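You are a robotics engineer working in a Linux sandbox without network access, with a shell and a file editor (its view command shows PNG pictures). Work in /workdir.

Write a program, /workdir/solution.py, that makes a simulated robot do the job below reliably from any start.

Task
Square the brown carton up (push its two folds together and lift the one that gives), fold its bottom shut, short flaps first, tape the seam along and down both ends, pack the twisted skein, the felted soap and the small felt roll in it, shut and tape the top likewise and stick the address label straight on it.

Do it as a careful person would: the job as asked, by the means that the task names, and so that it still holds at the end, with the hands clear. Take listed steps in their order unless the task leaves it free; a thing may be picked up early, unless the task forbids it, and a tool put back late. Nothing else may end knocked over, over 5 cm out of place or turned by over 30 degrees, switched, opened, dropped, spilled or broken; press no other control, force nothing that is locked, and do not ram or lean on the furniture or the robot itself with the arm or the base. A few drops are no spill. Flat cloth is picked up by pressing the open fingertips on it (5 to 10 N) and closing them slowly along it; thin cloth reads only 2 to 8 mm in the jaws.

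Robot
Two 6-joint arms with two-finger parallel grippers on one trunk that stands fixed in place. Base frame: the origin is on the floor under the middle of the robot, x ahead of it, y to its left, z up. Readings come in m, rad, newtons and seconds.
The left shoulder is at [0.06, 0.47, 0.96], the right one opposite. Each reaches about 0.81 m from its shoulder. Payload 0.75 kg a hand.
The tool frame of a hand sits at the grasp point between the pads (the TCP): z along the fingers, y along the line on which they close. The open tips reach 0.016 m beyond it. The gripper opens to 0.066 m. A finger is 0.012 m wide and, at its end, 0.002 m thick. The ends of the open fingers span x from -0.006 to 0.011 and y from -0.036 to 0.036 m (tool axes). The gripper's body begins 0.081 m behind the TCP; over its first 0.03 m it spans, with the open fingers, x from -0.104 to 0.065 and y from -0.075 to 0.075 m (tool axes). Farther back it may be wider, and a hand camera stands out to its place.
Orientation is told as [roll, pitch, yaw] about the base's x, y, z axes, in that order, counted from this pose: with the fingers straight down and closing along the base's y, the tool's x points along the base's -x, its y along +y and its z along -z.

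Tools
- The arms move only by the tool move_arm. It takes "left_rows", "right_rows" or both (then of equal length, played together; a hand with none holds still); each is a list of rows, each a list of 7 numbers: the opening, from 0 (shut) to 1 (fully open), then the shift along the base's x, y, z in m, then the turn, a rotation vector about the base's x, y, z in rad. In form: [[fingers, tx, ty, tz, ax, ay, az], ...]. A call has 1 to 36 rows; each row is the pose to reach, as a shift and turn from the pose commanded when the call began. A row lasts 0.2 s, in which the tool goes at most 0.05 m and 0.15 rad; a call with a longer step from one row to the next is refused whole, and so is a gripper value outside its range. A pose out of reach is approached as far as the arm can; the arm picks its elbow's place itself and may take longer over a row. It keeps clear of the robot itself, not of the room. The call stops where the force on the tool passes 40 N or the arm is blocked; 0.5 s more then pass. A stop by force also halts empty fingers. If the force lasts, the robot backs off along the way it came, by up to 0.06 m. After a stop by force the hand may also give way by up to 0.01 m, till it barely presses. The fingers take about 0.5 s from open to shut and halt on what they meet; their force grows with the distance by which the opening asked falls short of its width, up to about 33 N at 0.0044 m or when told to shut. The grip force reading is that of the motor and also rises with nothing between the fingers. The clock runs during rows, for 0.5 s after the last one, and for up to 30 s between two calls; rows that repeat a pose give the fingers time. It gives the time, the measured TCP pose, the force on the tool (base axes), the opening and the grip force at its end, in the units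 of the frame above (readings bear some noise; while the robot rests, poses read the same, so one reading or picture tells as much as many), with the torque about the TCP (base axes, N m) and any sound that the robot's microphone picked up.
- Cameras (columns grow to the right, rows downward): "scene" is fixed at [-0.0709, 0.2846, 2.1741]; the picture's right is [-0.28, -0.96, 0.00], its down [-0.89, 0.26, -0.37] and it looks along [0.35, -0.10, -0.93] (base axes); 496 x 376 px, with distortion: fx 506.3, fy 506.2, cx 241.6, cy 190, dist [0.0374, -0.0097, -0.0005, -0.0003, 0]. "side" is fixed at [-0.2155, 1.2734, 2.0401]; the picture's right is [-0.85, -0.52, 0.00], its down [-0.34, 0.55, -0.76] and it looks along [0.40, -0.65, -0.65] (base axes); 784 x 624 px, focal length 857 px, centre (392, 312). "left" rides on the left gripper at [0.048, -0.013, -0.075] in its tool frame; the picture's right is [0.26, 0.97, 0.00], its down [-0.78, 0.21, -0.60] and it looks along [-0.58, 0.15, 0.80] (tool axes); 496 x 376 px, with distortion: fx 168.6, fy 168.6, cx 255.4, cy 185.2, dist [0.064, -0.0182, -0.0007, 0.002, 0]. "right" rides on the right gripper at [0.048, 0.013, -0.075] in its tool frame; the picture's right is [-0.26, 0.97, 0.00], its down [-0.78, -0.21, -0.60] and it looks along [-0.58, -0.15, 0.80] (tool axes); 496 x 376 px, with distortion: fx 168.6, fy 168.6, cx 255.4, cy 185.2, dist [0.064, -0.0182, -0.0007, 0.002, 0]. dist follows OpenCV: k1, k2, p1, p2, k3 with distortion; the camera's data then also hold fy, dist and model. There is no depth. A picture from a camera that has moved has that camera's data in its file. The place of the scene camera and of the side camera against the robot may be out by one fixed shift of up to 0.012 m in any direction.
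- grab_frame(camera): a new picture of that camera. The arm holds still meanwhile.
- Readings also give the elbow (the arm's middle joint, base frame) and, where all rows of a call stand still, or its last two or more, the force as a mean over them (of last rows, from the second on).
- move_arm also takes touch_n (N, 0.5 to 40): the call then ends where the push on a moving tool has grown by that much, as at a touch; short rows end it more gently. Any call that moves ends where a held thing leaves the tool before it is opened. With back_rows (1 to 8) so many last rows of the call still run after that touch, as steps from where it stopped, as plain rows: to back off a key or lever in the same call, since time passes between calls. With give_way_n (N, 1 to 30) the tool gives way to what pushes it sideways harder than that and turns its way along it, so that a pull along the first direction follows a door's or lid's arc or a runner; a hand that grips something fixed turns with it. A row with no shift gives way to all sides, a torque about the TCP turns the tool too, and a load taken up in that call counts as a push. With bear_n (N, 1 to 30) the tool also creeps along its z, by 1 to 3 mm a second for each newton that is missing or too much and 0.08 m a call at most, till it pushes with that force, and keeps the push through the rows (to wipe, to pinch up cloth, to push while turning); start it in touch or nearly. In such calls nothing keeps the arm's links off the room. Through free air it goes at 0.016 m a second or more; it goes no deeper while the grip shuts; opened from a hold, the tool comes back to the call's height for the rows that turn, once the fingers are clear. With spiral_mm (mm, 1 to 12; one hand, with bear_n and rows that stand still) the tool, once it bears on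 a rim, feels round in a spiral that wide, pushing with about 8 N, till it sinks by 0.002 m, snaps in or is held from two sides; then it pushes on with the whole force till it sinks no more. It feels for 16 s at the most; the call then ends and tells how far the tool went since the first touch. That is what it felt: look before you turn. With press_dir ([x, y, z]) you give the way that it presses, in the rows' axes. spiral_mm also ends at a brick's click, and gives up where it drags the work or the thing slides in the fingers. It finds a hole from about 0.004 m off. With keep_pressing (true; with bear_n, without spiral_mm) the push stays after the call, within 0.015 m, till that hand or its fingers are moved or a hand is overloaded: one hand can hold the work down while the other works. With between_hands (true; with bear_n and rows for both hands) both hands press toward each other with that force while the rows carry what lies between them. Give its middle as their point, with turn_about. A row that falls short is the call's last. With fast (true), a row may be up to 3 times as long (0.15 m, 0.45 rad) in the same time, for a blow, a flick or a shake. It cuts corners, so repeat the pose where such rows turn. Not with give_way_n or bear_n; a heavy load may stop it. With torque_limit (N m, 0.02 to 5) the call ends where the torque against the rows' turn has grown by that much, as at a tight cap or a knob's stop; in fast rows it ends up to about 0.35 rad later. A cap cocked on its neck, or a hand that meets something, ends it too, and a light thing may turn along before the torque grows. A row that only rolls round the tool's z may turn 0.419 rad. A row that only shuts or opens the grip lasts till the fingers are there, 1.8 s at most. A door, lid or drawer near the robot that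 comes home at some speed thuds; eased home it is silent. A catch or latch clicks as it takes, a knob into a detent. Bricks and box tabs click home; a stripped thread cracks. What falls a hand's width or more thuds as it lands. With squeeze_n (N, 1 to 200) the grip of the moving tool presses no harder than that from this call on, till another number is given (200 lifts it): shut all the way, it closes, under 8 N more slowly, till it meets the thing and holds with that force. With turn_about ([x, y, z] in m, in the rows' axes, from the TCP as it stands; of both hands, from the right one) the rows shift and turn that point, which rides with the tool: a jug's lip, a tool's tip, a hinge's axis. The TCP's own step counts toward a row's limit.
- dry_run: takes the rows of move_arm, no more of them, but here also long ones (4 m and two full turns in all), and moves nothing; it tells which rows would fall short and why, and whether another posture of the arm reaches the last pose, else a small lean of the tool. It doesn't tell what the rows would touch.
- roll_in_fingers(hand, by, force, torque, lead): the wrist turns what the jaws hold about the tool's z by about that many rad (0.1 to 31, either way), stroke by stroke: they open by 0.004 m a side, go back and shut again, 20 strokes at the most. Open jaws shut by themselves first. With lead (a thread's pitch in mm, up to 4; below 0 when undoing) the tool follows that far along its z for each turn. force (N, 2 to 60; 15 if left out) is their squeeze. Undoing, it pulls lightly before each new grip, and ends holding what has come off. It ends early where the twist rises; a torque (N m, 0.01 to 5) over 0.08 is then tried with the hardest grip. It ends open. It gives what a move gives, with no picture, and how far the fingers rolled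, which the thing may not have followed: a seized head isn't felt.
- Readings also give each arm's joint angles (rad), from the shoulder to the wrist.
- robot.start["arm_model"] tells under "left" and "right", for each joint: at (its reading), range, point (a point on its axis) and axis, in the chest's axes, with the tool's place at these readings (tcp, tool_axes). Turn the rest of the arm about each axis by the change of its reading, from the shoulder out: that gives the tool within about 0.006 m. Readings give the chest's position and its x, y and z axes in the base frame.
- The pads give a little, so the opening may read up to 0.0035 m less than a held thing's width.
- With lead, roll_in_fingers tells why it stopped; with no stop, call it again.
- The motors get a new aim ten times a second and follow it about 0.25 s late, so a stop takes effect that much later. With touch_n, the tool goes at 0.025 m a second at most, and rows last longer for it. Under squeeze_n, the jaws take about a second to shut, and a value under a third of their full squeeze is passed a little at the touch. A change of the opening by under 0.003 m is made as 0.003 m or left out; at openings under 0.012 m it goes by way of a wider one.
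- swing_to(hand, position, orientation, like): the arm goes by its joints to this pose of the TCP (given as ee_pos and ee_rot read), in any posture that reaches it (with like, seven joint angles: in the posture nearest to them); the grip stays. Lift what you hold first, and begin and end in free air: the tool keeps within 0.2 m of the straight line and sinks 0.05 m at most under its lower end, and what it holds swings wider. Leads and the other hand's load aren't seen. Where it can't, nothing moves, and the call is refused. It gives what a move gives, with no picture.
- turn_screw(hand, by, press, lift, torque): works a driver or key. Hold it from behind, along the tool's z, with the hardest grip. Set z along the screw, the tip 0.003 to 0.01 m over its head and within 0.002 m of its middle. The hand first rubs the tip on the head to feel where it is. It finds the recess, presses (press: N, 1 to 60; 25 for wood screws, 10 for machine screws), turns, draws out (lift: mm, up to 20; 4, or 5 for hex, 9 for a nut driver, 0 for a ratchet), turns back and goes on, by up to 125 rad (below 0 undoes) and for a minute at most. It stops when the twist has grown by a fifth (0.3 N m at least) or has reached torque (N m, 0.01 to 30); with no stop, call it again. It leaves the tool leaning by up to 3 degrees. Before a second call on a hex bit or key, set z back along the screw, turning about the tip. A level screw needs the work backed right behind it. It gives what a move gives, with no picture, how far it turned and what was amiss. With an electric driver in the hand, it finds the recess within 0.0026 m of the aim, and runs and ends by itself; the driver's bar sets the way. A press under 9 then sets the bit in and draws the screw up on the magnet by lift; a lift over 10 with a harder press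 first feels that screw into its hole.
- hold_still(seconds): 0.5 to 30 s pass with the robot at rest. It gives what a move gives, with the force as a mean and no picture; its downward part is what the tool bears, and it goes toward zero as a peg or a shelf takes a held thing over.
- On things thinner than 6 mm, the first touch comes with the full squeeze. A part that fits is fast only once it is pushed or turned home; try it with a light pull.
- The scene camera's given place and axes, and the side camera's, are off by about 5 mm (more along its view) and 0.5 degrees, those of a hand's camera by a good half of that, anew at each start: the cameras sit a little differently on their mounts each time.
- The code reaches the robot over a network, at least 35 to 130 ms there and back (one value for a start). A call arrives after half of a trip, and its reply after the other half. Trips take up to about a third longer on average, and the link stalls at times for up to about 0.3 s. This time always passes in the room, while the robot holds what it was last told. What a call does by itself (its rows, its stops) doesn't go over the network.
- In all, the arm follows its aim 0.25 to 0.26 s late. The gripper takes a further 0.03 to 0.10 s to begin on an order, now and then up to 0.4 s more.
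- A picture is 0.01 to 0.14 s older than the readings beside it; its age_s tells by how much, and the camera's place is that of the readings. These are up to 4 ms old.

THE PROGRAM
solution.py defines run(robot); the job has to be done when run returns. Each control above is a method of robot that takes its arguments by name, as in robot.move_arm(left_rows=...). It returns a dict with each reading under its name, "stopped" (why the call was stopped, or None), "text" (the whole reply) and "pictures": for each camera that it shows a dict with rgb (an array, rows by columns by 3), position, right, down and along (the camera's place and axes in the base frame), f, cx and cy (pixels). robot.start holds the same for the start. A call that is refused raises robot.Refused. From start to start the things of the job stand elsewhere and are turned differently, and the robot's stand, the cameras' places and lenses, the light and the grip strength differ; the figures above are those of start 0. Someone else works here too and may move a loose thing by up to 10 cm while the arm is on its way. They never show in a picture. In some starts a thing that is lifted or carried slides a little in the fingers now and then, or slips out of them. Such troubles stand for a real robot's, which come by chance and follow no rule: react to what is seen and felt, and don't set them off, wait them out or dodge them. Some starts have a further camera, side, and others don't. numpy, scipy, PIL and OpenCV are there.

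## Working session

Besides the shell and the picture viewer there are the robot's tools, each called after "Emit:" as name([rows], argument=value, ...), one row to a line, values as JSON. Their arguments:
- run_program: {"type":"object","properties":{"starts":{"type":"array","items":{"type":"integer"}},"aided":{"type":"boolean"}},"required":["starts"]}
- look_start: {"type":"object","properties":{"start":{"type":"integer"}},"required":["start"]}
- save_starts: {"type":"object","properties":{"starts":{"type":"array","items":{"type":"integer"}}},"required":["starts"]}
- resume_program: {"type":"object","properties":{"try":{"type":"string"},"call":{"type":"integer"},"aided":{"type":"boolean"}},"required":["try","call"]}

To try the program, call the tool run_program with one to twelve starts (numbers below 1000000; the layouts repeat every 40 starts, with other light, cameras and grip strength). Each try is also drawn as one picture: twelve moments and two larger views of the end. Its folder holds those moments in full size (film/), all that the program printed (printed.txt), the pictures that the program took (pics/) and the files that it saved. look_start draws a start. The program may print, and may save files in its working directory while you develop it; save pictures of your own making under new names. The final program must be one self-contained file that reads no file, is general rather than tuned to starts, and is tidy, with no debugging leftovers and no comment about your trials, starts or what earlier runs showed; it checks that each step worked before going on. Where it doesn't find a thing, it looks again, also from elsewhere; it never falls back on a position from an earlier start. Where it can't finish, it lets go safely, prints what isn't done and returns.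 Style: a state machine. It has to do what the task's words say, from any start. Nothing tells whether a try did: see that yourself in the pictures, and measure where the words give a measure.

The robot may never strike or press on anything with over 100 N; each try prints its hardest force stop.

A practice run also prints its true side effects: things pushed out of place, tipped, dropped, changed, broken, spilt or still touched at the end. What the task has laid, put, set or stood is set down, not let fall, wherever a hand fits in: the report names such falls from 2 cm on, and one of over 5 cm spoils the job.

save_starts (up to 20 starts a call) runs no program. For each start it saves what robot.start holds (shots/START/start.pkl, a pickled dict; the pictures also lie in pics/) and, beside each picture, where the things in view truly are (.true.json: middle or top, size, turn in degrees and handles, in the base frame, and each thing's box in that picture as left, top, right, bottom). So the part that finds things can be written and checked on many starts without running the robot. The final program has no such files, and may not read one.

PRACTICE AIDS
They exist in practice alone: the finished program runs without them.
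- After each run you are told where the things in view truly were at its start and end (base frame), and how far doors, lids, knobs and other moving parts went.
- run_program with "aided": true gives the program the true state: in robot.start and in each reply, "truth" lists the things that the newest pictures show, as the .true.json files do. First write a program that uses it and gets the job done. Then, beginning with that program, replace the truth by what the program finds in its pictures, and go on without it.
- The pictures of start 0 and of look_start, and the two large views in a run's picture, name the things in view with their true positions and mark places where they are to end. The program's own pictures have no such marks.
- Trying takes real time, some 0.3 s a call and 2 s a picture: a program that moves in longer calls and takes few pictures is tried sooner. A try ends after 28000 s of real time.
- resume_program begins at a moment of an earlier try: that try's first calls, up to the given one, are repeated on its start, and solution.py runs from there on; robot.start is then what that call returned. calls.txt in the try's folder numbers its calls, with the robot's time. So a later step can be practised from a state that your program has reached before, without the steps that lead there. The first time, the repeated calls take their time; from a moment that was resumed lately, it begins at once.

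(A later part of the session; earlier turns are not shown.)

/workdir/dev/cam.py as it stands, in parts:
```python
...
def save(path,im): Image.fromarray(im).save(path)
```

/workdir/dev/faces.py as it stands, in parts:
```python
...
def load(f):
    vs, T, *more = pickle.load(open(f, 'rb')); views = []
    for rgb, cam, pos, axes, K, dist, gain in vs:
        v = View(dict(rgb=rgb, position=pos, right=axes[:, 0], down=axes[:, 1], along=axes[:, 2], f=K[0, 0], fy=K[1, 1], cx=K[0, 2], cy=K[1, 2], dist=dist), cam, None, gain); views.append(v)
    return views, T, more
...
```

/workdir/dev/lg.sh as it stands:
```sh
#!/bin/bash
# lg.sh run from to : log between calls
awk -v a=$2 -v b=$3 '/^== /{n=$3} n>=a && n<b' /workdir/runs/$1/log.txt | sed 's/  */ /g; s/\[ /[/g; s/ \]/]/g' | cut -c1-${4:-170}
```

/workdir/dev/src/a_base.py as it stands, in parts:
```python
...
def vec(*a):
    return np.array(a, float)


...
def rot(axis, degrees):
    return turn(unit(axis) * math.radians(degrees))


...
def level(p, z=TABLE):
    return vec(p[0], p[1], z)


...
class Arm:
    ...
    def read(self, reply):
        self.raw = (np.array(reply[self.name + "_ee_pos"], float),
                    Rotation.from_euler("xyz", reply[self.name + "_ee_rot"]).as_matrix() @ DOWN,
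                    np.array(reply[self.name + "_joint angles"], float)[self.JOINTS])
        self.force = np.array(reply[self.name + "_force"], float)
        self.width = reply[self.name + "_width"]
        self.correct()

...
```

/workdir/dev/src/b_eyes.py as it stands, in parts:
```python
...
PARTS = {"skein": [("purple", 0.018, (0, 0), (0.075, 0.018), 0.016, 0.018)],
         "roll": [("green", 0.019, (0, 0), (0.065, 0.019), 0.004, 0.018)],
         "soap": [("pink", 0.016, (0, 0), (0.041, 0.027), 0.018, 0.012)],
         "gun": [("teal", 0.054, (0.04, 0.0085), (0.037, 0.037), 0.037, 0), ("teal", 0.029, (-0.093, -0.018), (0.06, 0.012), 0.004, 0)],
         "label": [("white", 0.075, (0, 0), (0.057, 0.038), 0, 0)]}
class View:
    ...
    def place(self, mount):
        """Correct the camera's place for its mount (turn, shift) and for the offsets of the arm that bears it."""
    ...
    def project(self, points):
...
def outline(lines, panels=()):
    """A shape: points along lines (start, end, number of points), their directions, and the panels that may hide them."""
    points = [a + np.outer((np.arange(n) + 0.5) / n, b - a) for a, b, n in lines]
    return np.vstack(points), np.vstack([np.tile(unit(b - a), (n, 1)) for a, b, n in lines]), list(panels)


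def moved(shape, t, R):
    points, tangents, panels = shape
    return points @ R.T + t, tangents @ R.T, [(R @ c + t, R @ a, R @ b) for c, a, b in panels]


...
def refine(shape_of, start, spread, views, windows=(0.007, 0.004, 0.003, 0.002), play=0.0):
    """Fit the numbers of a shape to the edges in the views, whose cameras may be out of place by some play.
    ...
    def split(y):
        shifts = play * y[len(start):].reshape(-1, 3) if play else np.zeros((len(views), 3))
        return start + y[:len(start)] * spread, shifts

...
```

Emit:
run_program(starts=[38,40,41,42,43,53], aided=true)

```text
start 38: the program ran to its end; ended at 1011 s after 627 calls; force stops 0; side effects: none; picture: runs/137_start38/film.png
truly, at the start (base frame, m): twisted skein middle [0.37, 0.251, 0.758], turned -96.0 degrees; brown carton inside top [0.433, 0.034, 0.813], turned -120.0 degrees; felted soap middle [0.523, 0.261, 0.756], turned -68.0 degrees; small felt roll middle [0.5, 0.39, 0.759], turned 22.0 degrees; address label middle [0.51, -0.548, 0.815], turned -104.0 degrees; brown carton back bottom flap middle [0.327, -0.066, 0.751], turned to 0.0 degrees (shut 90.0, open 0.0); brown carton back wall middle [0.401, -0.109, 0.751], turned to 178.0 degrees (shut 90.0, open 0.0); brown carton back top flap middle [0.476, -0.153, 0.751], turned to 0.0 degrees (shut 90.0, open 0.0); brown carton left bottom flap middle [0.418, 0.083, 0.748], turned to 0.0 degrees (shut 90.0, open 0.0); brown carton front bottom flap middle [0.397, 0.055, 0.742], turned to 0.0 degrees (shut 90.0, open 0.0); brown carton left wall middle [0.489, 0.042, 0.748], turned to 2.0 degrees (shut 90.0, open 0.0); brown carton front top flap middle [0.546, -0.032, 0.742], turned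 to 0.0 degrees (shut 90.0, open 0.0); brown carton left top flap middle [0.561, 0.001, 0.748], turned to 0.0 degrees (shut 90.0, open 0.0); teal tape gun middle [0.527, -0.347, 0.769], turned -1.0 degrees; leaflet middle [0.684, 0.227, 0.887], turned -89.0 degrees
truly, at the end (base frame, m): brown carton middle [0.36, -0.054, 0.792], turned 156.0 degrees; twisted skein middle [0.345, -0.019, 0.766], turned -20.0 degrees; brown carton inside top [0.389, 0.012, 0.748], turned 156.0 degrees; felted soap middle [0.379, 0.05, 0.762], turned -24.0 degrees; small felt roll middle [0.355, 0.017, 0.788], turned 160.0 degrees; address label middle [0.384, -0.015, 0.845], turned -114.0 degrees; brown carton right top flap middle [0.322, 0.043, 0.839], turned to 90.0 degrees (shut 90.0, open 0.0); brown carton back top flap middle [0.398, 0.047, 0.843], turned to 90.3 degrees (shut 90.0, open 0.0); brown carton front top flap middle [0.375, -0.021, 0.843], turned to 90.3 degrees (shut 90.0, open 0.0); brown carton left top flap middle [0.451, -0.017, 0.839], turned to 90.0 degrees (shut 90.0, open 0.0); brown carton back wall middle [0.412, 0.08, 0.792], turned to 92.8 degrees (shut 90.0, open 0.0); brown carton right wall middle [0.288, 0.056, 0.792], turned to 87.2 degrees (shut 90.0, open 0.0); brown carton left wall middle [0.484, -0.03, 0.792], turned to 87.2 degrees (shut 90.0, open 0.0); brown carton back bottom flap middle [0.398, 0.047, 0.742], turned to 90.0 degrees (shut 90.0, open 0.0); brown carton front bottom flap middle [0.375, -0.021, 0.742], turned to 90.0 degrees (shut 90.0, open 0.0); brown carton left bottom flap middle [0.451, -0.017, 0.745], turned to 89.7 degrees (shut 90.0, open 0.0)
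truly, parts that move: brown carton back bottom flap turns from 90 (shut) to 0 (open) degrees: 0 at the start, 0 to 90.3 on the way, 90 at the end; brown carton back wall turns from 90 (shut) to 0 (open) degrees: 178 at the start, 45 to 178 on the way, 92.8 at the end; brown carton back top flap turns from 90 (shut) to 0 (open) degrees: 0 at the start, -36.7 to 90.4 on the way, 90.3 at the end; brown carton left bottom flap turns from 90 (shut) to 0 (open) degrees: 0 at the start, -2.1 to 106.9 on the way, 89.7 at the end; brown carton front bottom flap turns from 90 (shut) to 0 (open) degrees: 0 at the start, -4.8 to 90.7 on the way, 90 at the end; brown carton left wall turns from 90 (shut) to 0 (open) degrees: 2 at the start, 2 to 135 on the way, 87.2 at the end; brown carton front top flap turns from 90 (shut) to 0 (open) degrees: 0 at the start, -34 to 90.3 on the way, 90.3 at the end; brown carton left top flap turns from 90 (shut) to 0 (open) degrees: 0 at the start, -0.5 to 160.2 on the way, 90 at the end
  FIT 256 on  0.355 0.050 -3 sh1 q0.80 -3,-2,1@2/-0 -2,-6,-1@-3/1 ? -3,-6,2@7/5
  FIT 260 on  0.354 0.049 -3 sh2 q0.86 -4,-3,1@2/-0 -5,-8,-2@-3/1 ? -3,-8,3@11/5
survey@0 make_room@31 clear@31 make_room@46 slide@46 inspect_lying@52 make_room@56 slide@56 inspect_lying@62 make_room@66 square@66 inspect_lying@85 stand_up@89 short@103 crease_far@122 near@135 right@158 left@164 take_gun@171 right_gun@179 tape@184 put_gun@221 check_tape@226 tip_over@234 set_upright@256 spread@270 pick@282 stow@292 pick@305 stow@318 pick@331 stow@344 pick@356 gather@362 short@374 crease_far@399 near@412 right@435 left@441 take_gun@448 right_gun@456 tape@461 put_gun@498 check_tape@503 take_label@514 take_label@542 take_label@568 stick_label@594 press_label@614 -> done

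start 40: the program ran to its end; ended at 1134 s after 647 calls; force stops 0; side effects: none; picture: runs/137_start40/film.png
truly, at the start (base frame, m): brown carton middle [0.495, 0.122, 0.742], turned -85.0 degrees; twisted skein middle [0.518, 0.535, 0.758], turned 175.0 degrees; brown carton inside top [0.451, 0.119, 0.813], turned -85.0 degrees; felted soap middle [0.387, 0.399, 0.756], turned 102.0 degrees; small felt roll middle [0.475, 0.335, 0.759], turned -74.0 degrees; address label middle [0.499, -0.385, 0.815], turned -81.0 degrees; brown carton back bottom flap middle [0.421, -0.024, 0.751], turned to 0.0 degrees (shut 90.0, open 0.0); brown carton left bottom flap middle [0.41, 0.15, 0.748], turned to 0.0 degrees (shut 90.0, open 0.0); brown carton left wall middle [0.492, 0.157, 0.748], turned to 2.0 degrees (shut 90.0, open 0.0); brown carton front bottom flap middle [0.409, 0.115, 0.742], turned to 0.0 degrees (shut 90.0, open 0.0); brown carton back wall middle [0.507, -0.017, 0.751], turned to 178.0 degrees (shut 90.0, open 0.0); brown carton left top flap middle [0.574, 0.164, 0.748], turned to 0.0 degrees (shut 90.0, open 0.0); leaflet middle [0.71, 0.42, 0.887], turned -88.0 degrees; teal tape gun middle [0.531, -0.195, 0.769], turned -3.0 degrees; brown carton front top flap middle [0.581, 0.13, 0.742], turned to 0.0 degrees (shut 90.0, open 0.0); brown carton back top flap middle [0.593, -0.01, 0.751], turned to 0.0 degrees (shut 90.0, open 0.0)
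truly, at the end (base frame, m): brown carton middle [0.397, -0.064, 0.792], turned 155.0 degrees; twisted skein middle [0.383, -0.031, 0.766], turned 157.0 degrees; brown carton inside top [0.428, 0.001, 0.748], turned 155.0 degrees; felted soap middle [0.422, 0.041, 0.762], turned 152.0 degrees; small felt roll middle [0.394, 0.005, 0.783], turned -23.0 degrees; address label middle [0.413, -0.018, 0.845], turned -117.0 degrees; brown carton front top flap middle [0.412, -0.031, 0.843], turned to 90.3 degrees (shut 90.0, open 0.0); brown carton right top flap middle [0.361, 0.035, 0.839], turned to 90.0 degrees (shut 90.0, open 0.0); brown carton back top flap middle [0.438, 0.037, 0.843], turned to 90.3 degrees (shut 90.0, open 0.0); brown carton left top flap middle [0.489, -0.029, 0.839], turned to 90.3 degrees (shut 90.0, open 0.0); brown carton back wall middle [0.453, 0.069, 0.792], turned to 92.6 degrees (shut 90.0, open 0.0); brown carton right wall middle [0.329, 0.049, 0.792], turned to 87.4 degrees (shut 90.0, open 0.0); brown carton left wall middle [0.522, -0.043, 0.792], turned to 87.4 degrees (shut 90.0, open 0.0); teal tape gun middle [0.532, -0.201, 0.769], turned -1.0 degrees; brown carton front bottom flap middle [0.412, -0.031, 0.742], turned to 90.0 degrees (shut 90.0, open 0.0); brown carton back bottom flap middle [0.438, 0.037, 0.742], turned to 90.0 degrees (shut 90.0, open 0.0)
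truly, parts that move: brown carton back bottom flap turns from 90 (shut) to 0 (open) degrees: 0 at the start, 0 to 90.4 on the way, 90 at the end; brown carton left bottom flap turns from 90 (shut) to 0 (open) degrees: 0 at the start, -1.8 to 106 on the way, 89.7 at the end; brown carton left wall turns from 90 (shut) to 0 (open) degrees: 2 at the start, 2 to 135 on the way, 87.4 at the end; brown carton front bottom flap turns from 90 (shut) to 0 (open) degrees: 0 at the start, -4.3 to 90.8 on the way, 90 at the end; brown carton back wall turns from 90 (shut) to 0 (open) degrees: 178 at the start, 45 to 178 on the way, 92.6 at the end; brown carton left top flap turns from 90 (shut) to 0 (open) degrees: 0 at the start, -2.3 to 161.1 on the way, 90.3 at the end; brown carton front top flap turns from 90 (shut) to 0 (open) degrees: 0 at the start, -36.7 to 90.4 on the way, 90.3 at the end; brown carton back top flap turns from 90 (shut) to 0 (open) degrees: 0 at the start, -35 to 90.4 on the way, 90.3 at the end
  tape [ 0.57  0.53  0.47  0.43  0.43  0.44  0.37 -0.01 -0.    0.54  0.53]
survey@0 make_room@31 slide@31 inspect_lying@37 make_room@41 square@41 inspect_lying@57 make_room@61 square@61 inspect_lying@79 make_room@83 square@83 inspect_lying@102 stand_up@106 short@120 crease_far@139 near@152 right@175 left@181 take_gun@188 right_gun@196 tape@201 put_gun@240 check_tape@245 tip_over@253 set_upright@271 spread@285 pick@297 stow@308 pick@320 stow@332 pick@345 stow@358 pick@369 gather@375 short@387 crease_far@412 near@426 right@449 left@455 take_gun@462 right_gun@470 tape@475 put_gun@512 check_tape@517 left@525 take_gun@532 right_gun@540 tape@545 put_gun@584 check_tape@589 take_label@600 stick_label@613 press_label@634 -> done

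start 41: the program ran to its end; ended at 973 s after 588 calls; force stops 0; side effects: none; picture: runs/137_start41/film.png
truly, at the start (base frame, m): brown carton middle [0.465, 0.11, 0.742], turned -90.0 degrees; twisted skein middle [0.337, 0.382, 0.758], turned -107.0 degrees; brown carton inside top [0.42, 0.11, 0.813], turned -90.0 degrees; felted soap middle [0.532, 0.296, 0.756], turned -39.0 degrees; small felt roll middle [0.535, 0.441, 0.759], turned 103.0 degrees; address label middle [0.495, -0.41, 0.815], turned -90.0 degrees; brown carton back bottom flap middle [0.379, -0.03, 0.751], turned to 0.0 degrees (shut 90.0, open 0.0); brown carton left bottom flap middle [0.383, 0.145, 0.748], turned to 0.0 degrees (shut 90.0, open 0.0); brown carton left wall middle [0.465, 0.145, 0.748], turned to 2.0 degrees (shut 90.0, open 0.0); leaflet middle [0.684, 0.32, 0.887], turned -90.0 degrees; brown carton back wall middle [0.465, -0.03, 0.751], turned to 178.0 degrees (shut 90.0, open 0.0); brown carton front bottom flap middle [0.379, 0.11, 0.742], turned to 0.0 degrees (shut 90.0, open 0.0); brown carton left top flap middle [0.547, 0.145, 0.748], turned to 0.0 degrees (shut 90.0, open 0.0); brown carton front top flap middle [0.551, 0.11, 0.742], turned to 0.0 degrees (shut 90.0, open 0.0); brown carton back top flap middle [0.551, -0.03, 0.751], turned to 0.0 degrees (shut 90.0, open 0.0); teal tape gun middle [0.489, -0.243, 0.769], turned 6.0 degrees
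truly, at the end (base frame, m): brown carton middle [0.366, -0.054, 0.792], turned 154.0 degrees; twisted skein middle [0.354, -0.017, 0.766], turned -24.0 degrees; brown carton inside top [0.397, 0.011, 0.748], turned 154.0 degrees; felted soap middle [0.386, 0.05, 0.762], turned -26.0 degrees; small felt roll middle [0.363, 0.019, 0.79], turned 157.0 degrees; address label middle [0.391, -0.013, 0.845], turned -117.0 degrees; brown carton front top flap middle [0.381, -0.022, 0.843], turned to 90.3 degrees (shut 90.0, open 0.0); brown carton right top flap middle [0.331, 0.044, 0.839], turned to 90.0 degrees (shut 90.0, open 0.0); brown carton back top flap middle [0.407, 0.046, 0.843], turned to 90.3 degrees (shut 90.0, open 0.0); brown carton left top flap middle [0.458, -0.02, 0.839], turned to 90.0 degrees (shut 90.0, open 0.0); brown carton back wall middle [0.422, 0.078, 0.792], turned to 92.8 degrees (shut 90.0, open 0.0); brown carton right wall middle [0.298, 0.058, 0.792], turned to 87.2 degrees (shut 90.0, open 0.0); brown carton left wall middle [0.491, -0.034, 0.792], turned to 87.2 degrees (shut 90.0, open 0.0); teal tape gun middle [0.487, -0.253, 0.769], turned 7.0 degrees; brown carton front bottom flap middle [0.381, -0.022, 0.742], turned to 90.0 degrees (shut 90.0, open 0.0); brown carton back bottom flap middle [0.407, 0.046, 0.742], turned to 90.0 degrees (shut 90.0, open 0.0)
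truly, parts that move: brown carton back bottom flap turns from 90 (shut) to 0 (open) degrees: 0 at the start, -1.5 to 90.3 on the way, 90 at the end; brown carton left bottom flap turns from 90 (shut) to 0 (open) degrees: 0 at the start, -2 to 104.9 on the way, 89.7 at the end; brown carton left wall turns from 90 (shut) to 0 (open) degrees: 2 at the start, 2 to 135 on the way, 87.2 at the end; brown carton back wall turns from 90 (shut) to 0 (open) degrees: 178 at the start, 45 to 178 on the way, 92.8 at the end; brown carton front bottom flap turns from 90 (shut) to 0 (open) degrees: 0 at the start, -4.5 to 90.5 on the way, 90 at the end; brown carton left top flap turns from 90 (shut) to 0 (open) degrees: 0 at the start, -2.4 to 163.4 on the way, 90 at the end; brown carton front top flap turns from 90 (shut) to 0 (open) degrees: 0 at the start, -37.5 to 90.4 on the way, 90.3 at the end; brown carton back top flap turns from 90 (shut) to 0 (open) degrees: 0 at the start, -35.6 to 90.3 on the way, 90.3 at the end
tip_over: right hand out of reach, approached as far as the arm can: row 1 (row 1: the arm would meet the robot's body; short by 0.004 m and 0.0 rad)
survey@0 make_room@31 slide@31 inspect_lying@37 make_room@41 square@41 inspect_lying@60 stand_up@64 short@78 crease_far@97 near@110 right@133 left@139 take_gun@146 right_gun@154 tape@157 put_gun@194 check_tape@199 tip_over@207 recover@218 inspect@224 tip_over@232 set_upright@254 spread@268 pick@280 stow@290 pick@302 stow@315 pick@328 stow@338 pick@349 gather@355 short@367 crease_far@392 near@405 right@428 left@434 take_gun@441 right_gun@449 tape@453 put_gun@490 check_tape@495 take_label@506 take_label@531 stick_label@556 press_label@575 -> done

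start 42: the program ran to its end; ended at 916 s after 519 calls; force stops 0; side effects: none; picture: runs/137_start42/film.png
truly, at the start (base frame, m): brown carton middle [0.379, 0.138, 0.742], turned -82.0 degrees; twisted skein middle [0.294, 0.369, 0.758], turned -112.0 degrees; brown carton inside top [0.335, 0.131, 0.813], turned -82.0 degrees; felted soap middle [0.41, 0.369, 0.756], turned 144.0 degrees; small felt roll middle [0.497, 0.365, 0.759], turned -94.0 degrees; address label middle [0.541, -0.487, 0.815], turned -92.0 degrees; brown carton back bottom flap middle [0.312, -0.013, 0.751], turned to 0.0 degrees (shut 90.0, open 0.0); brown carton back wall middle [0.398, -0.001, 0.751], turned to 178.0 degrees (shut 90.0, open 0.0); brown carton left wall middle [0.374, 0.172, 0.748], turned to 2.0 degrees (shut 90.0, open 0.0); leaflet middle [0.634, 0.27, 0.887], turned -90.0 degrees; brown carton left top flap middle [0.456, 0.184, 0.748], turned to 0.0 degrees (shut 90.0, open 0.0); brown carton back top flap middle [0.483, 0.011, 0.751], turned to 0.0 degrees (shut 90.0, open 0.0); brown carton left bottom flap middle [0.292, 0.161, 0.748], turned to 0.0 degrees (shut 90.0, open 0.0); brown carton front top flap middle [0.464, 0.149, 0.742], turned to 0.0 degrees (shut 90.0, open 0.0); brown carton front bottom flap middle [0.293, 0.126, 0.742], turned to 0.0 degrees (shut 90.0, open 0.0); bobbin winder plug middle [0.752, 0.31, 0.995], turned 90.0 degrees
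truly, at the end (base frame, m): brown carton middle [0.366, -0.051, 0.792], turned 157.0 degrees; twisted skein middle [0.347, -0.02, 0.766], turned -23.0 degrees; brown carton inside top [0.394, 0.015, 0.748], turned 157.0 degrees; felted soap middle [0.387, 0.057, 0.762], turned 154.0 degrees; small felt roll middle [0.36, 0.017, 0.766], turned -24.0 degrees; address label middle [0.378, -0.001, 0.845], turned -114.0 degrees; brown carton front top flap middle [0.38, -0.018, 0.843], turned to 90.3 degrees (shut 90.0, open 0.0); brown carton back top flap middle [0.402, 0.051, 0.843], turned to 90.3 degrees (shut 90.0, open 0.0); brown carton right top flap middle [0.326, 0.045, 0.839], turned to 90.0 degrees (shut 90.0, open 0.0); brown carton left top flap middle [0.456, -0.013, 0.839], turned to 90.0 degrees (shut 90.0, open 0.0); brown carton back wall middle [0.416, 0.084, 0.792], turned to 92.8 degrees (shut 90.0, open 0.0); brown carton right wall middle [0.293, 0.058, 0.792], turned to 87.2 degrees (shut 90.0, open 0.0); brown carton left wall middle [0.49, -0.025, 0.792], turned to 87.2 degrees (shut 90.0, open 0.0); brown carton front bottom flap middle [0.38, -0.018, 0.742], turned to 90.0 degrees (shut 90.0, open 0.0); brown carton back bottom flap middle [0.402, 0.051, 0.742], turned to 90.0 degrees (shut 90.0, open 0.0); leaflet middle [0.634, 0.27, 0.887], turned -90.0 degrees
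truly, parts that move: brown carton back bottom flap turns from 90 (shut) to 0 (open) degrees: 0 at the start, 0 to 90.4 on the way, 90 at the end; brown carton back wall turns from 90 (shut) to 0 (open) degrees: 178 at the start, 45 to 178 on the way, 92.8 at the end; brown carton left wall turns from 90 (shut) to 0 (open) degrees: 2 at the start, 2 to 135 on the way, 87.2 at the end; brown carton left top flap turns from 90 (shut) to 0 (open) degrees: 0 at the start, -2 to 161.1 on the way, 90 at the end; brown carton back top flap turns from 90 (shut) to 0 (open) degrees: 0 at the start, -35.9 to 90.4 on the way, 90.3 at the end; brown carton left bottom flap turns from 90 (shut) to 0 (open) degrees: 0 at the start, -1.9 to 105.2 on the way, 89.7 at the end; brown carton front top flap turns from 90 (shut) to 0 (open) degrees: 0 at the start, -36.3 to 90.4 on the way, 90.3 at the end; brown carton front bottom flap turns from 90 (shut) to 0 (open) degrees: 0 at the start, -4.8 to 90.7 on the way, 90 at the end
  REACH travel:528 right short 0.009 to [0.36  0.008 0.956] q [ 1.3   0.87  0.81 -0.95  1.64 -2.96]
survey@0 make_room@31 square@31 inspect_lying@50 stand_up@54 short@68 crease_far@87 near@100 right@123 left@129 take_gun@136 right_gun@144 tape@147 put_gun@184 check_tape@189 tip_over@197 set_upright@219 spread@233 pick@245 stow@255 pick@267 stow@277 pick@290 stow@300 pick@312 gather@318 short@330 crease_far@355 near@369 right@392 left@398 take_gun@405 right_gun@413 tape@417 put_gun@454 check_tape@459 take_label@470 stick_label@484 press_label@506 -> done

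start 43: the program ran to its end; ended at 1015 s after 599 calls; force stops 0; side effects: none; picture: runs/137_start43/film.png
truly, at the start (base frame, m): brown carton middle [0.375, 0.128, 0.742], turned -95.0 degrees; twisted skein middle [0.245, 0.292, 0.758], turned 50.0 degrees; brown carton inside top [0.33, 0.131, 0.813], turned -95.0 degrees; felted soap middle [0.353, 0.356, 0.756], turned 91.0 degrees; small felt roll middle [0.455, 0.315, 0.759], turned 129.0 degrees; address label middle [0.298, -0.443, 0.815], turned -115.0 degrees; leaflet middle [0.584, 0.32, 0.887], turned -90.0 degrees; bobbin winder plug middle [0.702, 0.36, 0.995], turned 90.0 degrees; brown carton back bottom flap middle [0.277, -0.005, 0.751], turned to 0.0 degrees (shut 90.0, open 0.0); brown carton left wall middle [0.378, 0.163, 0.748], turned to 2.0 degrees (shut 90.0, open 0.0); brown carton left top flap middle [0.46, 0.156, 0.748], turned to 0.0 degrees (shut 90.0, open 0.0); brown carton back wall middle [0.364, -0.012, 0.751], turned to 178.0 degrees (shut 90.0, open 0.0); brown carton left bottom flap middle [0.295, 0.169, 0.748], turned to 0.0 degrees (shut 90.0, open 0.0); brown carton front top flap middle [0.461, 0.121, 0.742], turned to 0.0 degrees (shut 90.0, open 0.0); brown carton back top flap middle [0.45, -0.019, 0.751], turned to 0.0 degrees (shut 90.0, open 0.0); brown carton front bottom flap middle [0.289, 0.135, 0.742], turned to 0.0 degrees (shut 90.0, open 0.0)
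truly, at the end (base frame, m): brown carton middle [0.373, -0.048, 0.792], turned 158.0 degrees; twisted skein middle [0.355, -0.015, 0.766], turned 157.0 degrees; brown carton inside top [0.4, 0.019, 0.748], turned 158.0 degrees; felted soap middle [0.391, 0.058, 0.762], turned 157.0 degrees; small felt roll middle [0.372, 0.018, 0.782], turned -23.0 degrees; address label middle [0.395, 0.0, 0.845], turned 67.0 degrees; brown carton front top flap middle [0.386, -0.015, 0.843], turned to 90.3 degrees (shut 90.0, open 0.0); brown carton back top flap middle [0.408, 0.054, 0.843], turned to 90.3 degrees (shut 90.0, open 0.0); brown carton right top flap middle [0.332, 0.048, 0.839], turned to 90.0 degrees (shut 90.0, open 0.0); brown carton left top flap middle [0.463, -0.008, 0.839], turned to 90.0 degrees (shut 90.0, open 0.0); brown carton back wall middle [0.422, 0.088, 0.792], turned to 92.6 degrees (shut 90.0, open 0.0); brown carton right wall middle [0.298, 0.06, 0.792], turned to 87.4 degrees (shut 90.0, open 0.0); teal tape gun middle [0.46, -0.24, 0.769], turned 16.0 degrees; brown carton left wall middle [0.496, -0.02, 0.792], turned to 87.4 degrees (shut 90.0, open 0.0); leaflet middle [0.584, 0.32, 0.887], turned -90.0 degrees; brown carton front bottom flap middle [0.386, -0.015, 0.742], turned to 90.0 degrees (shut 90.0, open 0.0)
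truly, parts that move: brown carton back bottom flap turns from 90 (shut) to 0 (open) degrees: 0 at the start, 0 to 90.3 on the way, 90 at the end; brown carton left wall turns from 90 (shut) to 0 (open) degrees: 2 at the start, 2 to 135 on the way, 87.4 at the end; brown carton left top flap turns from 90 (shut) to 0 (open) degrees: 0 at the start, -1.1 to 172 on the way, 90 at the end; brown carton back wall turns from 90 (shut) to 0 (open) degrees: 178 at the start, 45 to 178 on the way, 92.6 at the end; brown carton left bottom flap turns from 90 (shut) to 0 (open) degrees: 0 at the start, -2.1 to 106.4 on the way, 89.7 at the end; brown carton front top flap turns from 90 (shut) to 0 (open) degrees: 0 at the start, -36.2 to 90.3 on the way, 90.3 at the end; brown carton back top flap turns from 90 (shut) to 0 (open) degrees: 0 at the start, -34.1 to 90.3 on the way, 90.3 at the end; brown carton front bottom flap turns from 90 (shut) to 0 (open) degrees: 0 at the start, -4.6 to 90.5 on the way, 90 at the end
  FIT 222 on  0.354 0.051 -1 sh-0 q0.86 -3,5,1@-1/-1 -3,1,0@-0/1 ? -5,-0,1@6/5
  tape [ 0.65  0.64  0.63 -0.02 -0.01  0.55  0.62  0.61  0.56  0.55  0.5 ]
  choose right [-60.0, 90.0, 180.0] [ 1.   0.5  2.1 -0.6  1.7 -2.4] 3.76
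survey@0 make_room@31 square@31 inspect_lying@50 stand_up@54 short@68 crease_far@87 near@99 right@122 left@128 take_gun@135 right_gun@143 tape@146 put_gun@185 check_tape@190 tip_over@200 set_upright@222 spread@236 pick@248 stow@258 pick@270 stow@282 pick@295 stow@309 pick@320 gather@326 short@338 crease_far@363 near@376 right@399 left@405 take_gun@412 right_gun@423 tape@426 put_gun@466 check_tape@471 left@480 take_gun@487 right_gun@498 tape@501 put_gun@539 check_tape@544 take_label@556 stick_label@567 press_label@586 -> done

start 53: the program ran to its end; ended at 1458 s after 864 calls; force stops 0; side effects: none; picture: runs/137_start53/film.png
truly, at the start (base frame, m): brown carton middle [0.443, 0.173, 0.742], turned -70.0 degrees; twisted skein middle [0.484, 0.596, 0.758], turned 59.0 degrees; brown carton inside top [0.401, 0.158, 0.813], turned -70.0 degrees; felted soap middle [0.47, 0.378, 0.756], turned 27.0 degrees; small felt roll middle [0.594, 0.383, 0.759], turned -94.0 degrees; address label middle [0.596, -0.326, 0.815], turned -115.0 degrees; brown carton back bottom flap middle [0.411, 0.012, 0.751], turned to 0.0 degrees (shut 90.0, open 0.0); brown carton front bottom flap middle [0.362, 0.143, 0.742], turned to 0.0 degrees (shut 90.0, open 0.0); brown carton left bottom flap middle [0.353, 0.177, 0.748], turned to 0.0 degrees (shut 90.0, open 0.0); brown carton back wall middle [0.492, 0.042, 0.751], turned to 178.0 degrees (shut 90.0, open 0.0); brown carton left wall middle [0.431, 0.206, 0.748], turned to 2.0 degrees (shut 90.0, open 0.0); brown carton back top flap middle [0.573, 0.072, 0.751], turned to 0.0 degrees (shut 90.0, open 0.0); brown carton left top flap middle [0.508, 0.235, 0.748], turned to 0.0 degrees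 (shut 90.0, open 0.0); brown carton front top flap middle [0.524, 0.203, 0.742], turned to 0.0 degrees (shut 90.0, open 0.0); leaflet middle [0.716, 0.388, 0.887], turned -86.0 degrees; teal tape gun middle [0.591, -0.128, 0.769], turned 9.0 degrees
truly, at the end (base frame, m): brown carton middle [0.386, -0.019, 0.792], turned 154.0 degrees; twisted skein middle [0.373, 0.017, 0.766], turned 154.0 degrees; felted soap middle [0.409, 0.085, 0.762], turned 152.0 degrees; small felt roll middle [0.383, 0.053, 0.788], turned -25.0 degrees; address label middle [0.402, 0.023, 0.845], turned -119.0 degrees; brown carton front top flap middle [0.402, 0.013, 0.843], turned to 90.3 degrees (shut 90.0, open 0.0); brown carton right top flap middle [0.354, 0.078, 0.839], turned to 90.0 degrees (shut 90.0, open 0.0); brown carton back top flap middle [0.433, 0.079, 0.843], turned to 90.3 degrees (shut 90.0, open 0.0); brown carton left top flap middle [0.481, 0.015, 0.839], turned to 90.3 degrees (shut 90.0, open 0.0); brown carton right wall middle [0.322, 0.093, 0.792], turned to 89.5 degrees (shut 90.0, open 0.0); brown carton back wall middle [0.449, 0.111, 0.792], turned to 90.5 degrees (shut 90.0, open 0.0); brown carton left wall middle [0.514, -0.001, 0.792], turned to 89.5 degrees (shut 90.0, open 0.0); brown carton front bottom flap middle [0.402, 0.013, 0.742], turned to 90.0 degrees (shut 90.0, open 0.0); brown carton back bottom flap middle [0.433, 0.079, 0.742], turned to 90.0 degrees (shut 90.0, open 0.0); brown carton left bottom flap middle [0.481, 0.015, 0.745], turned to 89.7 degrees (shut 90.0, open 0.0); teal tape gun middle [0.589, -0.133, 0.769], turned 11.0 degrees
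truly, parts that move: brown carton back bottom flap turns from 90 (shut) to 0 (open) degrees: 0 at the start, 0 to 90.4 on the way, 90 at the end; brown carton front bottom flap turns from 90 (shut) to 0 (open) degrees: 0 at the start, -2.4 to 90.7 on the way, 90 at the end; brown carton left bottom flap turns from 90 (shut) to 0 (open) degrees: 0 at the start, -12.5 to 107 on the way, 89.7 at the end; brown carton back wall turns from 90 (shut) to 0 (open) degrees: 178 at the start, 45 to 178 on the way, 90.5 at the end; brown carton left wall turns from 90 (shut) to 0 (open) degrees: 2 at the start, 2 to 135 on the way, 89.5 at the end; brown carton back top flap turns from 90 (shut) to 0 (open) degrees: 0 at the start, -35 to 90.4 on the way, 90.3 at the end; brown carton left top flap turns from 90 (shut) to 0 (open) degrees: 0 at the start, -4.1 to 160.6 on the way, 90.3 at the end; brown carton front top flap turns from 90 (shut) to 0 (open) degrees: 0 at the start, -35.6 to 90.5 on the way, 90.3 at the end
  choose right [0.17, 47.974, 12.0] [ 0.8  1.1  0.6 -0.   1.3  0. ] 3.74
  REACH square:1511 right short 0.015 to [ 0.454 -0.044  0.89 ] q [ 0.82  0.97  0.58  0.    1.59 -1.02]
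  REACH square:1513 right short 0.026 to [0.434 0.064 0.83 ] q [ 0.89  1.03  0.74  0.29  1.03 -1.07]
  FIT 78 bot 0.433 0.054 -42 sh-11 q0.71 -7,17,-0@0/-0 -15,32,-0@13/1 -6,20,-0@14/1 1,4,-0@0/0
  FIT 82 bot 0.453 0.016 -41 sh-5 q0.71 15,-18,-0@4/-0 -1,2,-0@2/1 12,-20,-0@-27/1 ?
fold_short: the carton has been moved
tape: right hand out of reach, approached as far as the arm can: row 11 (row 11: the arm can't take that pose from this posture; short by 0.006 m and 0.035 rad)
  OFF 247 free_hands:1220 right q [ 1.03  0.22  1.6   1.77  0.07 -2.23] aim [ 1.04  0.2   1.63  2.62  0.04 -3.08]
  OFF 248 settle:409 right q [ 1.04  0.2   1.63  2.16  0.03 -2.62] aim [ 1.04  0.2   1.63  2.62  0.04 -3.08]
  tape [0.02 0.01 0.04 0.53 0.52 0.51 0.51 0.63 0.57 0.02 0.  ]
  tape [ 0.6   0.61  0.55  0.52  0.49  0.49  0.5   0.64  0.58 -0.01  0.01]
tape: right hand out of reach, approached as far as the arm can: row 11 (row 11: the arm can't take that pose from this posture; short by 0.007 m and 0.017 rad)
survey@0 make_room@31 slide@31 inspect_lying@37 make_room@41 square@41 inspect_lying@60 stand_up@64 short@82 recover@92 inspect@101 short@105 crease_far@130 short@142 crease_far@151 near@163 right@194 left@200 take_gun@207 right_gun@215 tape@220 recover@245 inspect@253 check_tape@257 left@265 take_gun@272 right_gun@280 tape@285 put_gun@364 check_tape@370 left@378 take_gun@385 right_gun@396 tape@401 recover@426 inspect@435 check_tape@439 left@447 take_gun@454 right_gun@462 tape@467 put_gun@516 check_tape@521 tip_over@529 set_upright@547 spread@561 pick@573 stow@583 pick@596 pick@608 stow@621 pick@634 stow@645 pick@656 gather@662 short@674 crease_far@699 near@712 right@735 left@741 take_gun@748 right_gun@756 tape@761 put_gun@800 check_tape@805 take_label@816 stick_label@830 press_label@851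 -> done
```

```bash
cd /workdir; for a in "137_start38 514 594" "137_start41 506 556" "132_start34 488 515"; do dev/lg.sh $a 120 | grep -v "travel:\|settle:\|let_go\|choose\|STOP" | sed 's/ r\([0-9]\) F\[[^]]*\]//' ; done; for r in runs/132* runs/137*; do echo $r $(grep "label off" $r/log.txt | sed 's/.*off//' | tr -s ' '); done
```

```text
== take_label 514
 spot label [0.502 -0.545 -13.293] 0.88 err [-8. 3.] 1
 [519 879s reach_for:1274] r [0.435 -0.528 0.819] e[1 1 0] w0.0464
 label off [-20. -1. 6.] q0.76
 [521 881s reach_for:1277] r [0.416 -0.522 0.868] e[2 2 -1] w0.0464
 spot label [0.502 -0.545 -12.965] 0.87 err [-8. 3.] 1
 [525 884s reach_for:1274] r [0.431 -0.526 0.821] e[-3 4 2] w0.0464
 label off [-21. -0. 7.] q0.74
 [527 886s reach_for:1277] r [0.413 -0.527 0.869] e[-1 -2 0] w0.0464
 spot label [0.503 -0.546 -13.03] 0.88 err [-7. 2.] 1
 [531 888s reach_for:1274] r [0.434 -0.53 0.818] e[0 -1 -1] w0.0464
 label off [-20. -1. 6.] q0.76
 [536 892s take_label:2108] r [0.455 -0.542 0.825] e[1 -2 0] w0.0464
 [538 895s jaws:398] r [0.453 -0.539 0.826] e[0 1 1] w0.0
 [539 898s take_label:2114] r [0.464 -0.534 0.91] e[1 2 1] w0.0
 label off [1. -4. -3.] q0.79
 [541 900s jaws:398] r [0.464 -0.535 0.91] e[1 2 1] w0.0655
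== take_label 542
 spot label [0.502 -0.546 -12.646] 0.87 err [-8. 2.] 1
 [546 906s reach_for:1274] r [0.439 -0.532 0.82] e[1 0 1] w0.0456
 label off [-19. -2. 6.] q0.74
 [548 908s reach_for:1277] r [0.417 -0.525 0.87] e[-1 2 1] w0.0456
 spot label [0.501 -0.546 -14.493] 0.85 err [-9. 2.] -0
 [552 911s reach_for:1274] r [0.44 -0.531 0.818] e[3 -2 -1] w0.0456
 label off [-17. -0. 6.] q0.73
 [554 913s reach_for:1277] r [0.418 -0.525 0.87] e[0 0 1] w0.0456
 spot label [0.501 -0.546 -13.575] 0.85 err [-9. 2.] 0
 [558 916s reach_for:1274] r [0.435 -0.529 0.82] e[-2 1 1] w0.0456
 label off [-18. -1. 6.] q0.73
 [562 918s take_label:2108] r [0.46 -0.541 0.827] e[2 0 2] w0.0456
 [564 921s jaws:398] r [0.456 -0.54 0.824] e[-2 1 -1] w0.0
 [565 924s take_label:2114] r [0.465 -0.538 0.907] e[-1 -1 -2] w0.0
 label off [2. -4. -3.] q0.79
 [567 926s jaws:398] r [0.465 -0.537 0.907] e[-1 0 -2] w0.0659
== take_label 568
 spot label [0.502 -0.546 -12.643] 0.87 err [-8. 2.] 1
 [572 933s reach_for:1274] r [0.441 -0.531 0.82] e[-1 1 1] w0.046
 label off [-18. -1. 7.] q0.74
 [574 935s reach_for:1277] r [0.423 -0.529 0.868] e[1 -2 -1] w0.046
 spot label [0.503 -0.546 -12.853] 0.88 err [-7. 2.] 1
 [578 937s reach_for:1274] r [0.443 -0.533 0.817] e[0 -1 -2] w0.046
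 label off [-18. -2. 5.] q0.71
 [580 939s reach_for:1277] r [0.422 -0.529 0.87] e[-1 -2 1] w0.046
 spot label [0.503 -0.546 -13.544] 0.89 err [-7. 2.] 0
 [584 942s reach_for:1274] r [0.441 -0.531 0.82] e[-1 0 1] w0.046
 label off [-19. -2. 6.] q0.75
 [589 946s take_label:2108] r [0.462 -0.542 0.827] e[0 0 2] w0.046
 [592 949s jaws:398] r [0.461 -0.541 0.826] e[-1 1 1] w0.0
 [593 952s take_label:2114] r [0.472 -0.538 0.91] e[1 0 1] w0.0
 label off [-1. 3. 13.] q0.52
== take_label 506
 spot label [0.493 -0.404 -0.038] 0.82 err [-2. 6.] -0
 [510 872s reach_for:1274] r [0.422 -0.403 0.819] e[-1 0 0] w0.0461
 label off [-21. -3. 5.] q0.72
 [512 875s reach_for:1277] r [0.403 -0.404 0.87] e[0 0 1] w0.0461
 spot label [0.492 -0.404 -0.514] 0.83 err [-3. 6.] -1
 [516 877s reach_for:1274] r [0.42 -0.404 0.819] e[-2 -1 0] w0.0461
 label off [-21. -3. 5.] q0.73
 [518 879s reach_for:1277] r [0.403 -0.404 0.87] e[1 -1 1] w0.0461
 spot label [0.493 -0.403 0.251] 0.83 err [-2. 7.] 0
 [522 882s reach_for:1274] r [0.421 -0.402 0.818] e[-2 1 -1] w0.0461
 label off [-21. -4. 5.] q0.71
 [525 884s take_label:2108] r [0.444 -0.407 0.827] e[2 0 2] w0.0461
 [527 886s jaws:398] r [0.442 -0.406 0.823] e[1 1 -1] w0.0
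 [528 889s take_label:2114] r [0.453 -0.405 0.907] e[0 -2 -2] w0.0
 label off [-2. -1. -3.] q0.80
 [530 891s jaws:398] r [0.453 -0.404 0.908] e[0 -1 -1] w0.0656
== take_label 531
 spot label [0.493 -0.403 0.258] 0.83 err [-2. 7.] 0
 [535 897s reach_for:1274] r [0.426 -0.403 0.818] e[-1 1 -1] w0.0467
 label off [-20. -4. 5.] q0.70
 [537 899s reach_for:1277] r [0.408 -0.404 0.869] e[1 -1 -1] w0.0467
 spot label [0.493 -0.404 0.172] 0.83 err [-2. 6.] 0
 [541 901s reach_for:1274] r [0.426 -0.404 0.819] e[-1 0 0] w0.0467
 label off [-20. -3. 5.] q0.72
 [543 904s reach_for:1277] r [0.409 -0.405 0.87] e[3 -1 1] w0.0467
 spot label [0.493 -0.403 0.874] 0.84 err [-2. 7.] 1
 [547 906s reach_for:1274] r [0.425 -0.403 0.818] e[-2 0 -1] w0.0467
 label off [-21. -4. 5.] q0.72
 [552 910s take_label:2108] r [0.444 -0.406 0.82] e[-2 1 -4] w0.0467
 [555 913s jaws:398] r [0.449 -0.406 0.827] e[2 1 3] w0.0002
 [556 916s take_label:2114] r [0.456 -0.403 0.909] e[-2 1 0] w0.0002
== take_label 488
 spot label [0.545 -0.401 -0.493] 0.85 err [-0. 9.] -0
 [493 873s reach_for:1276] r [0.474 -0.399 0.821] e[-1 1 2] w0.0458
 label off [-3. -2. -1.] q0.80
 label off [-3. -3. -1.] q0.79
 [498 876s take_label:2110] r [0.511 -0.403 0.817] e[0 0 -1] w0.0458
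 [499 878s jaws:398] r [0.512 -0.403 0.819] e[1 1 0] w0.0027
 [500 880s jaws:398] r [0.514 -0.403 0.818] e[3 1 0] w0.0659
== take_label 501
 spot label [0.55 -0.401 -0.309] 0.84 err [-0. 9.] -0
 [505 885s reach_for:1276] r [0.475 -0.399 0.82] e[0 2 1] w0.0461
 label off [-2. -2. -1.] q0.80
 label off [-2. -3. -1.] q0.79
 [511 889s take_label:2110] r [0.512 -0.402 0.819] e[-1 2 2] w0.0461
 [513 892s jaws:398] r [0.516 -0.405 0.823] e[4 -1 5] w0.0001
 [514 895s take_label:2116] r [0.505 -0.4 0.908] e[0 1 -1] w0.0001
 label off [-7. 3. 4.] q0.45
runs/132_start25 [-3. -1. -1.] q0.80 [-4. -2. -0.] q0.80 [-2. 10. 6.] q0.59
runs/132_start30 [-1. -2. -0.] q0.74 [-0. -2. -1.] q0.70 [ 11. -3. -12.] q0.58
runs/132_start32 [ 3. -1. -3.] q0.75 [ 2. -0. -2.] q0.75
runs/132_start34 [-3. -2. -1.] q0.80 [-3. -3. -1.] q0.79 [-2. -2. -1.] q0.80 [-2. -3. -1.] q0.79 [-7. 3. 4.] q0.45
runs/132_start35 [-5. -2. 0.] q0.79 [-5. -3. 1.] q0.80 [-7. 9. 10.] q0.51
runs/132_start36 [-11. 1. 1.] q0.70 [-10. 1. 1.] q0.70
runs/137_start38 [-20. -1. 6.] q0.76 [-21. -0. 7.] q0.74 [-20. -1. 6.] q0.76 [ 1. -4. -3.] q0.79 [-19. -2. 6.] q0.74 [-17. -0. 6.] q0.73 [-18. -1. 6.] q0.73 [ 2. -4. -3.] q0.79 [-18. -1. 7.] q0.74 [-18. -2. 5.] q0.71 [-19. -2. 6.] q0.75 [-1. 3. 13.] q0.52
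runs/137_start40 [-2. -1. 1.] q0.74 [-3. -1. 1.] q0.75
runs/137_start41 [-21. -3. 5.] q0.72 [-21. -3. 5.] q0.73 [-21. -4. 5.] q0.71 [-2. -1. -3.] q0.80 [-20. -4. 5.] q0.70 [-20. -3. 5.] q0.72 [-21. -4. 5.] q0.72
runs/137_start42 [ 0. -2. -2.] q0.77 [ 1. -2. -2.] q0.78 [ 7. -4. 3.] q0.49
runs/137_start43 [-2. -3. -3.] q0.76 [-2. -2. -2.] q0.76
runs/137_start53 [1. 1. 1.] q0.74 [1. 2. 1.] q0.69 [ 7. -7. -7.] q0.65
```

```bash
cd /workdir; cat > tmp/l2.py <<'E'
exec(open('/workdir/dev/faces.py').read().split('if __name__')[0])
import glob
_, height, _, half, *_ = PARTS["label"][0]
corners = [vec(a * half[0], b * half[1], height) for a, b in ((1, 1), (1, -1), (-1, -1), (-1, 1))]
shape = outline([(corners[k - 1], corners[k], 20) for k in range(4)])
def fit(views, place, spread=(0.03, 0.03, 0.03, 8), start=np.zeros(4), windows=(0.008, 0.005, 0.003, 0.002, 0.002)):
    for v in views: v.robot[:] = 0
    return refine(lambda x: moved(shape, level(place) + x[:3], rot(Z, place[2] + x[3])), start, spread, views, windows)
def show(v, place, x):
    px = v.project(moved(shape, level(place) + x[:3], rot(Z, place[2] + x[3]))[0]); mid = px.mean(0); k = 2.2
    M = np.array([[k, 0, 200 - k * mid[0]], [0, k, 200 - k * mid[1]]]); im = cv2.warpAffine(v.rgb, M, (400, 400), flags=cv2.INTER_CUBIC)
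    for p in px: cv2.circle(im, tuple(int(round(x)) for x in M @ (*p, 1)), 1, (255, 0, 0), -1)
    return im
f3 = lambda r: f"{(r[0][:3] * 1000).round().astype(int)} {r[1]:.2f}"
ims = []
for d in sorted(glob.glob('/workdir/runs/13[127]_*')):
    labs = sorted(glob.glob(d + '/lab*.pkl'))
    if not labs: continue
    n = int(labs[0][-7:-4]); sp = [f for f in sorted(glob.glob(d + '/spot*.pkl')) if int(f[-7:-4]) < n][-1]
    near, T, (place,) = load(labs[0]); far = load(sp)[0][:1]
    a, b, c = fit(near, place), fit(far, place), fit(near + far, place)
    e = fit(near, place, (0.006, 0.006, 0.006, 2), b[0], (0.003, 0.002, 0.002))
    print(d[14:], "near", f3(a), "far", f3(b), "both", f3(c), "then", f3(e), "true", ((T["address label"]["centre"][:2] - place[:2]) * 1000).round().astype(int))
    if d[-2:] in ("38", "41"): ims.append(np.hstack([show(near[0], place, a[0]), show(far[0], place, b[0]), show(near[0], place, b[0])]))
Image.fromarray(np.vstack(ims)).save('/workdir/tmp/a.png')
E
python3 tmp/l2.py
```

```text
131_start23 near [ 2  0 -6] 0.76 far [ 1  0 -5] 0.80 both [ 2  0 -6] 0.87 then [ 2  0 -6] 0.77 true [ 7 -1]
132_start25 near [-3 -1 -1] 0.80 far [-2 -1  0] 0.79 both [-1 -1 -1] 0.88 then [-3 -1 -1] 0.79 true [ 5 -4]
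132_start30 near [-1 -2  0] 0.74 far [-1 -1  0] 0.80 both [-1 -1  0] 0.86 then [-1 -2  0] 0.74 true [-4 -2]
132_start32 near [ 3 -1 -3] 0.75 far [ 3  0 -2] 0.80 both [ 3 -1 -3] 0.87 then [ 3 -1 -3] 0.76 true [ 7 -5]
132_start34 near [-3 -2 -1] 0.80 far [-2 -2  0] 0.80 both [-1 -2 -1] 0.89 then [-3 -2 -1] 0.80 true [ 0 -9]
132_start35 near [-5 -2  0] 0.79 far [-2 -2  1] 0.80 both [-2 -2  0] 0.88 then [-4 -2  0] 0.80 true [ 3 -2]
132_start36 near [-11   1   1] 0.70 far [-7  4  1] 0.64 both [-6  3  0] 0.74 then [-9  4  1] 0.70 true [ -4 -13]
137_start38 near [-20  -1   6] 0.76 far [-1 -4 -3] 0.80 both [-6 -3  0] 0.87 then [-2 -4 -4] 0.80 true [ 8 -3]
137_start40 near [-2 -1  1] 0.74 far [-3 -1  3] 0.79 both [-2 -1  2] 0.86 then [-2 -1  2] 0.75 true [ 8 -4]
137_start41 near [-21  -3   5] 0.72 far [-3 -1 -3] 0.78 both [-8 -2  0] 0.86 then [-4 -1 -4] 0.80 true [ 2 -6]
137_start42 near [ 0 -2 -2] 0.77 far [-1 -1  0] 0.79 both [ 0 -1 -1] 0.87 then [ 0 -1 -2] 0.77 true [-1 -4]
137_start43 near [-2 -3 -3] 0.76 far [-2 -2 -2] 0.73 both [-2 -4 -3] 0.86 then [-2 -2 -3] 0.76 true [ 1 -6]
137_start53 near [1 1 1] 0.74 far [1 1 2] 0.80 both [1 1 1] 0.85 then [1 1 1] 0.74 true [ 2 -4]
```

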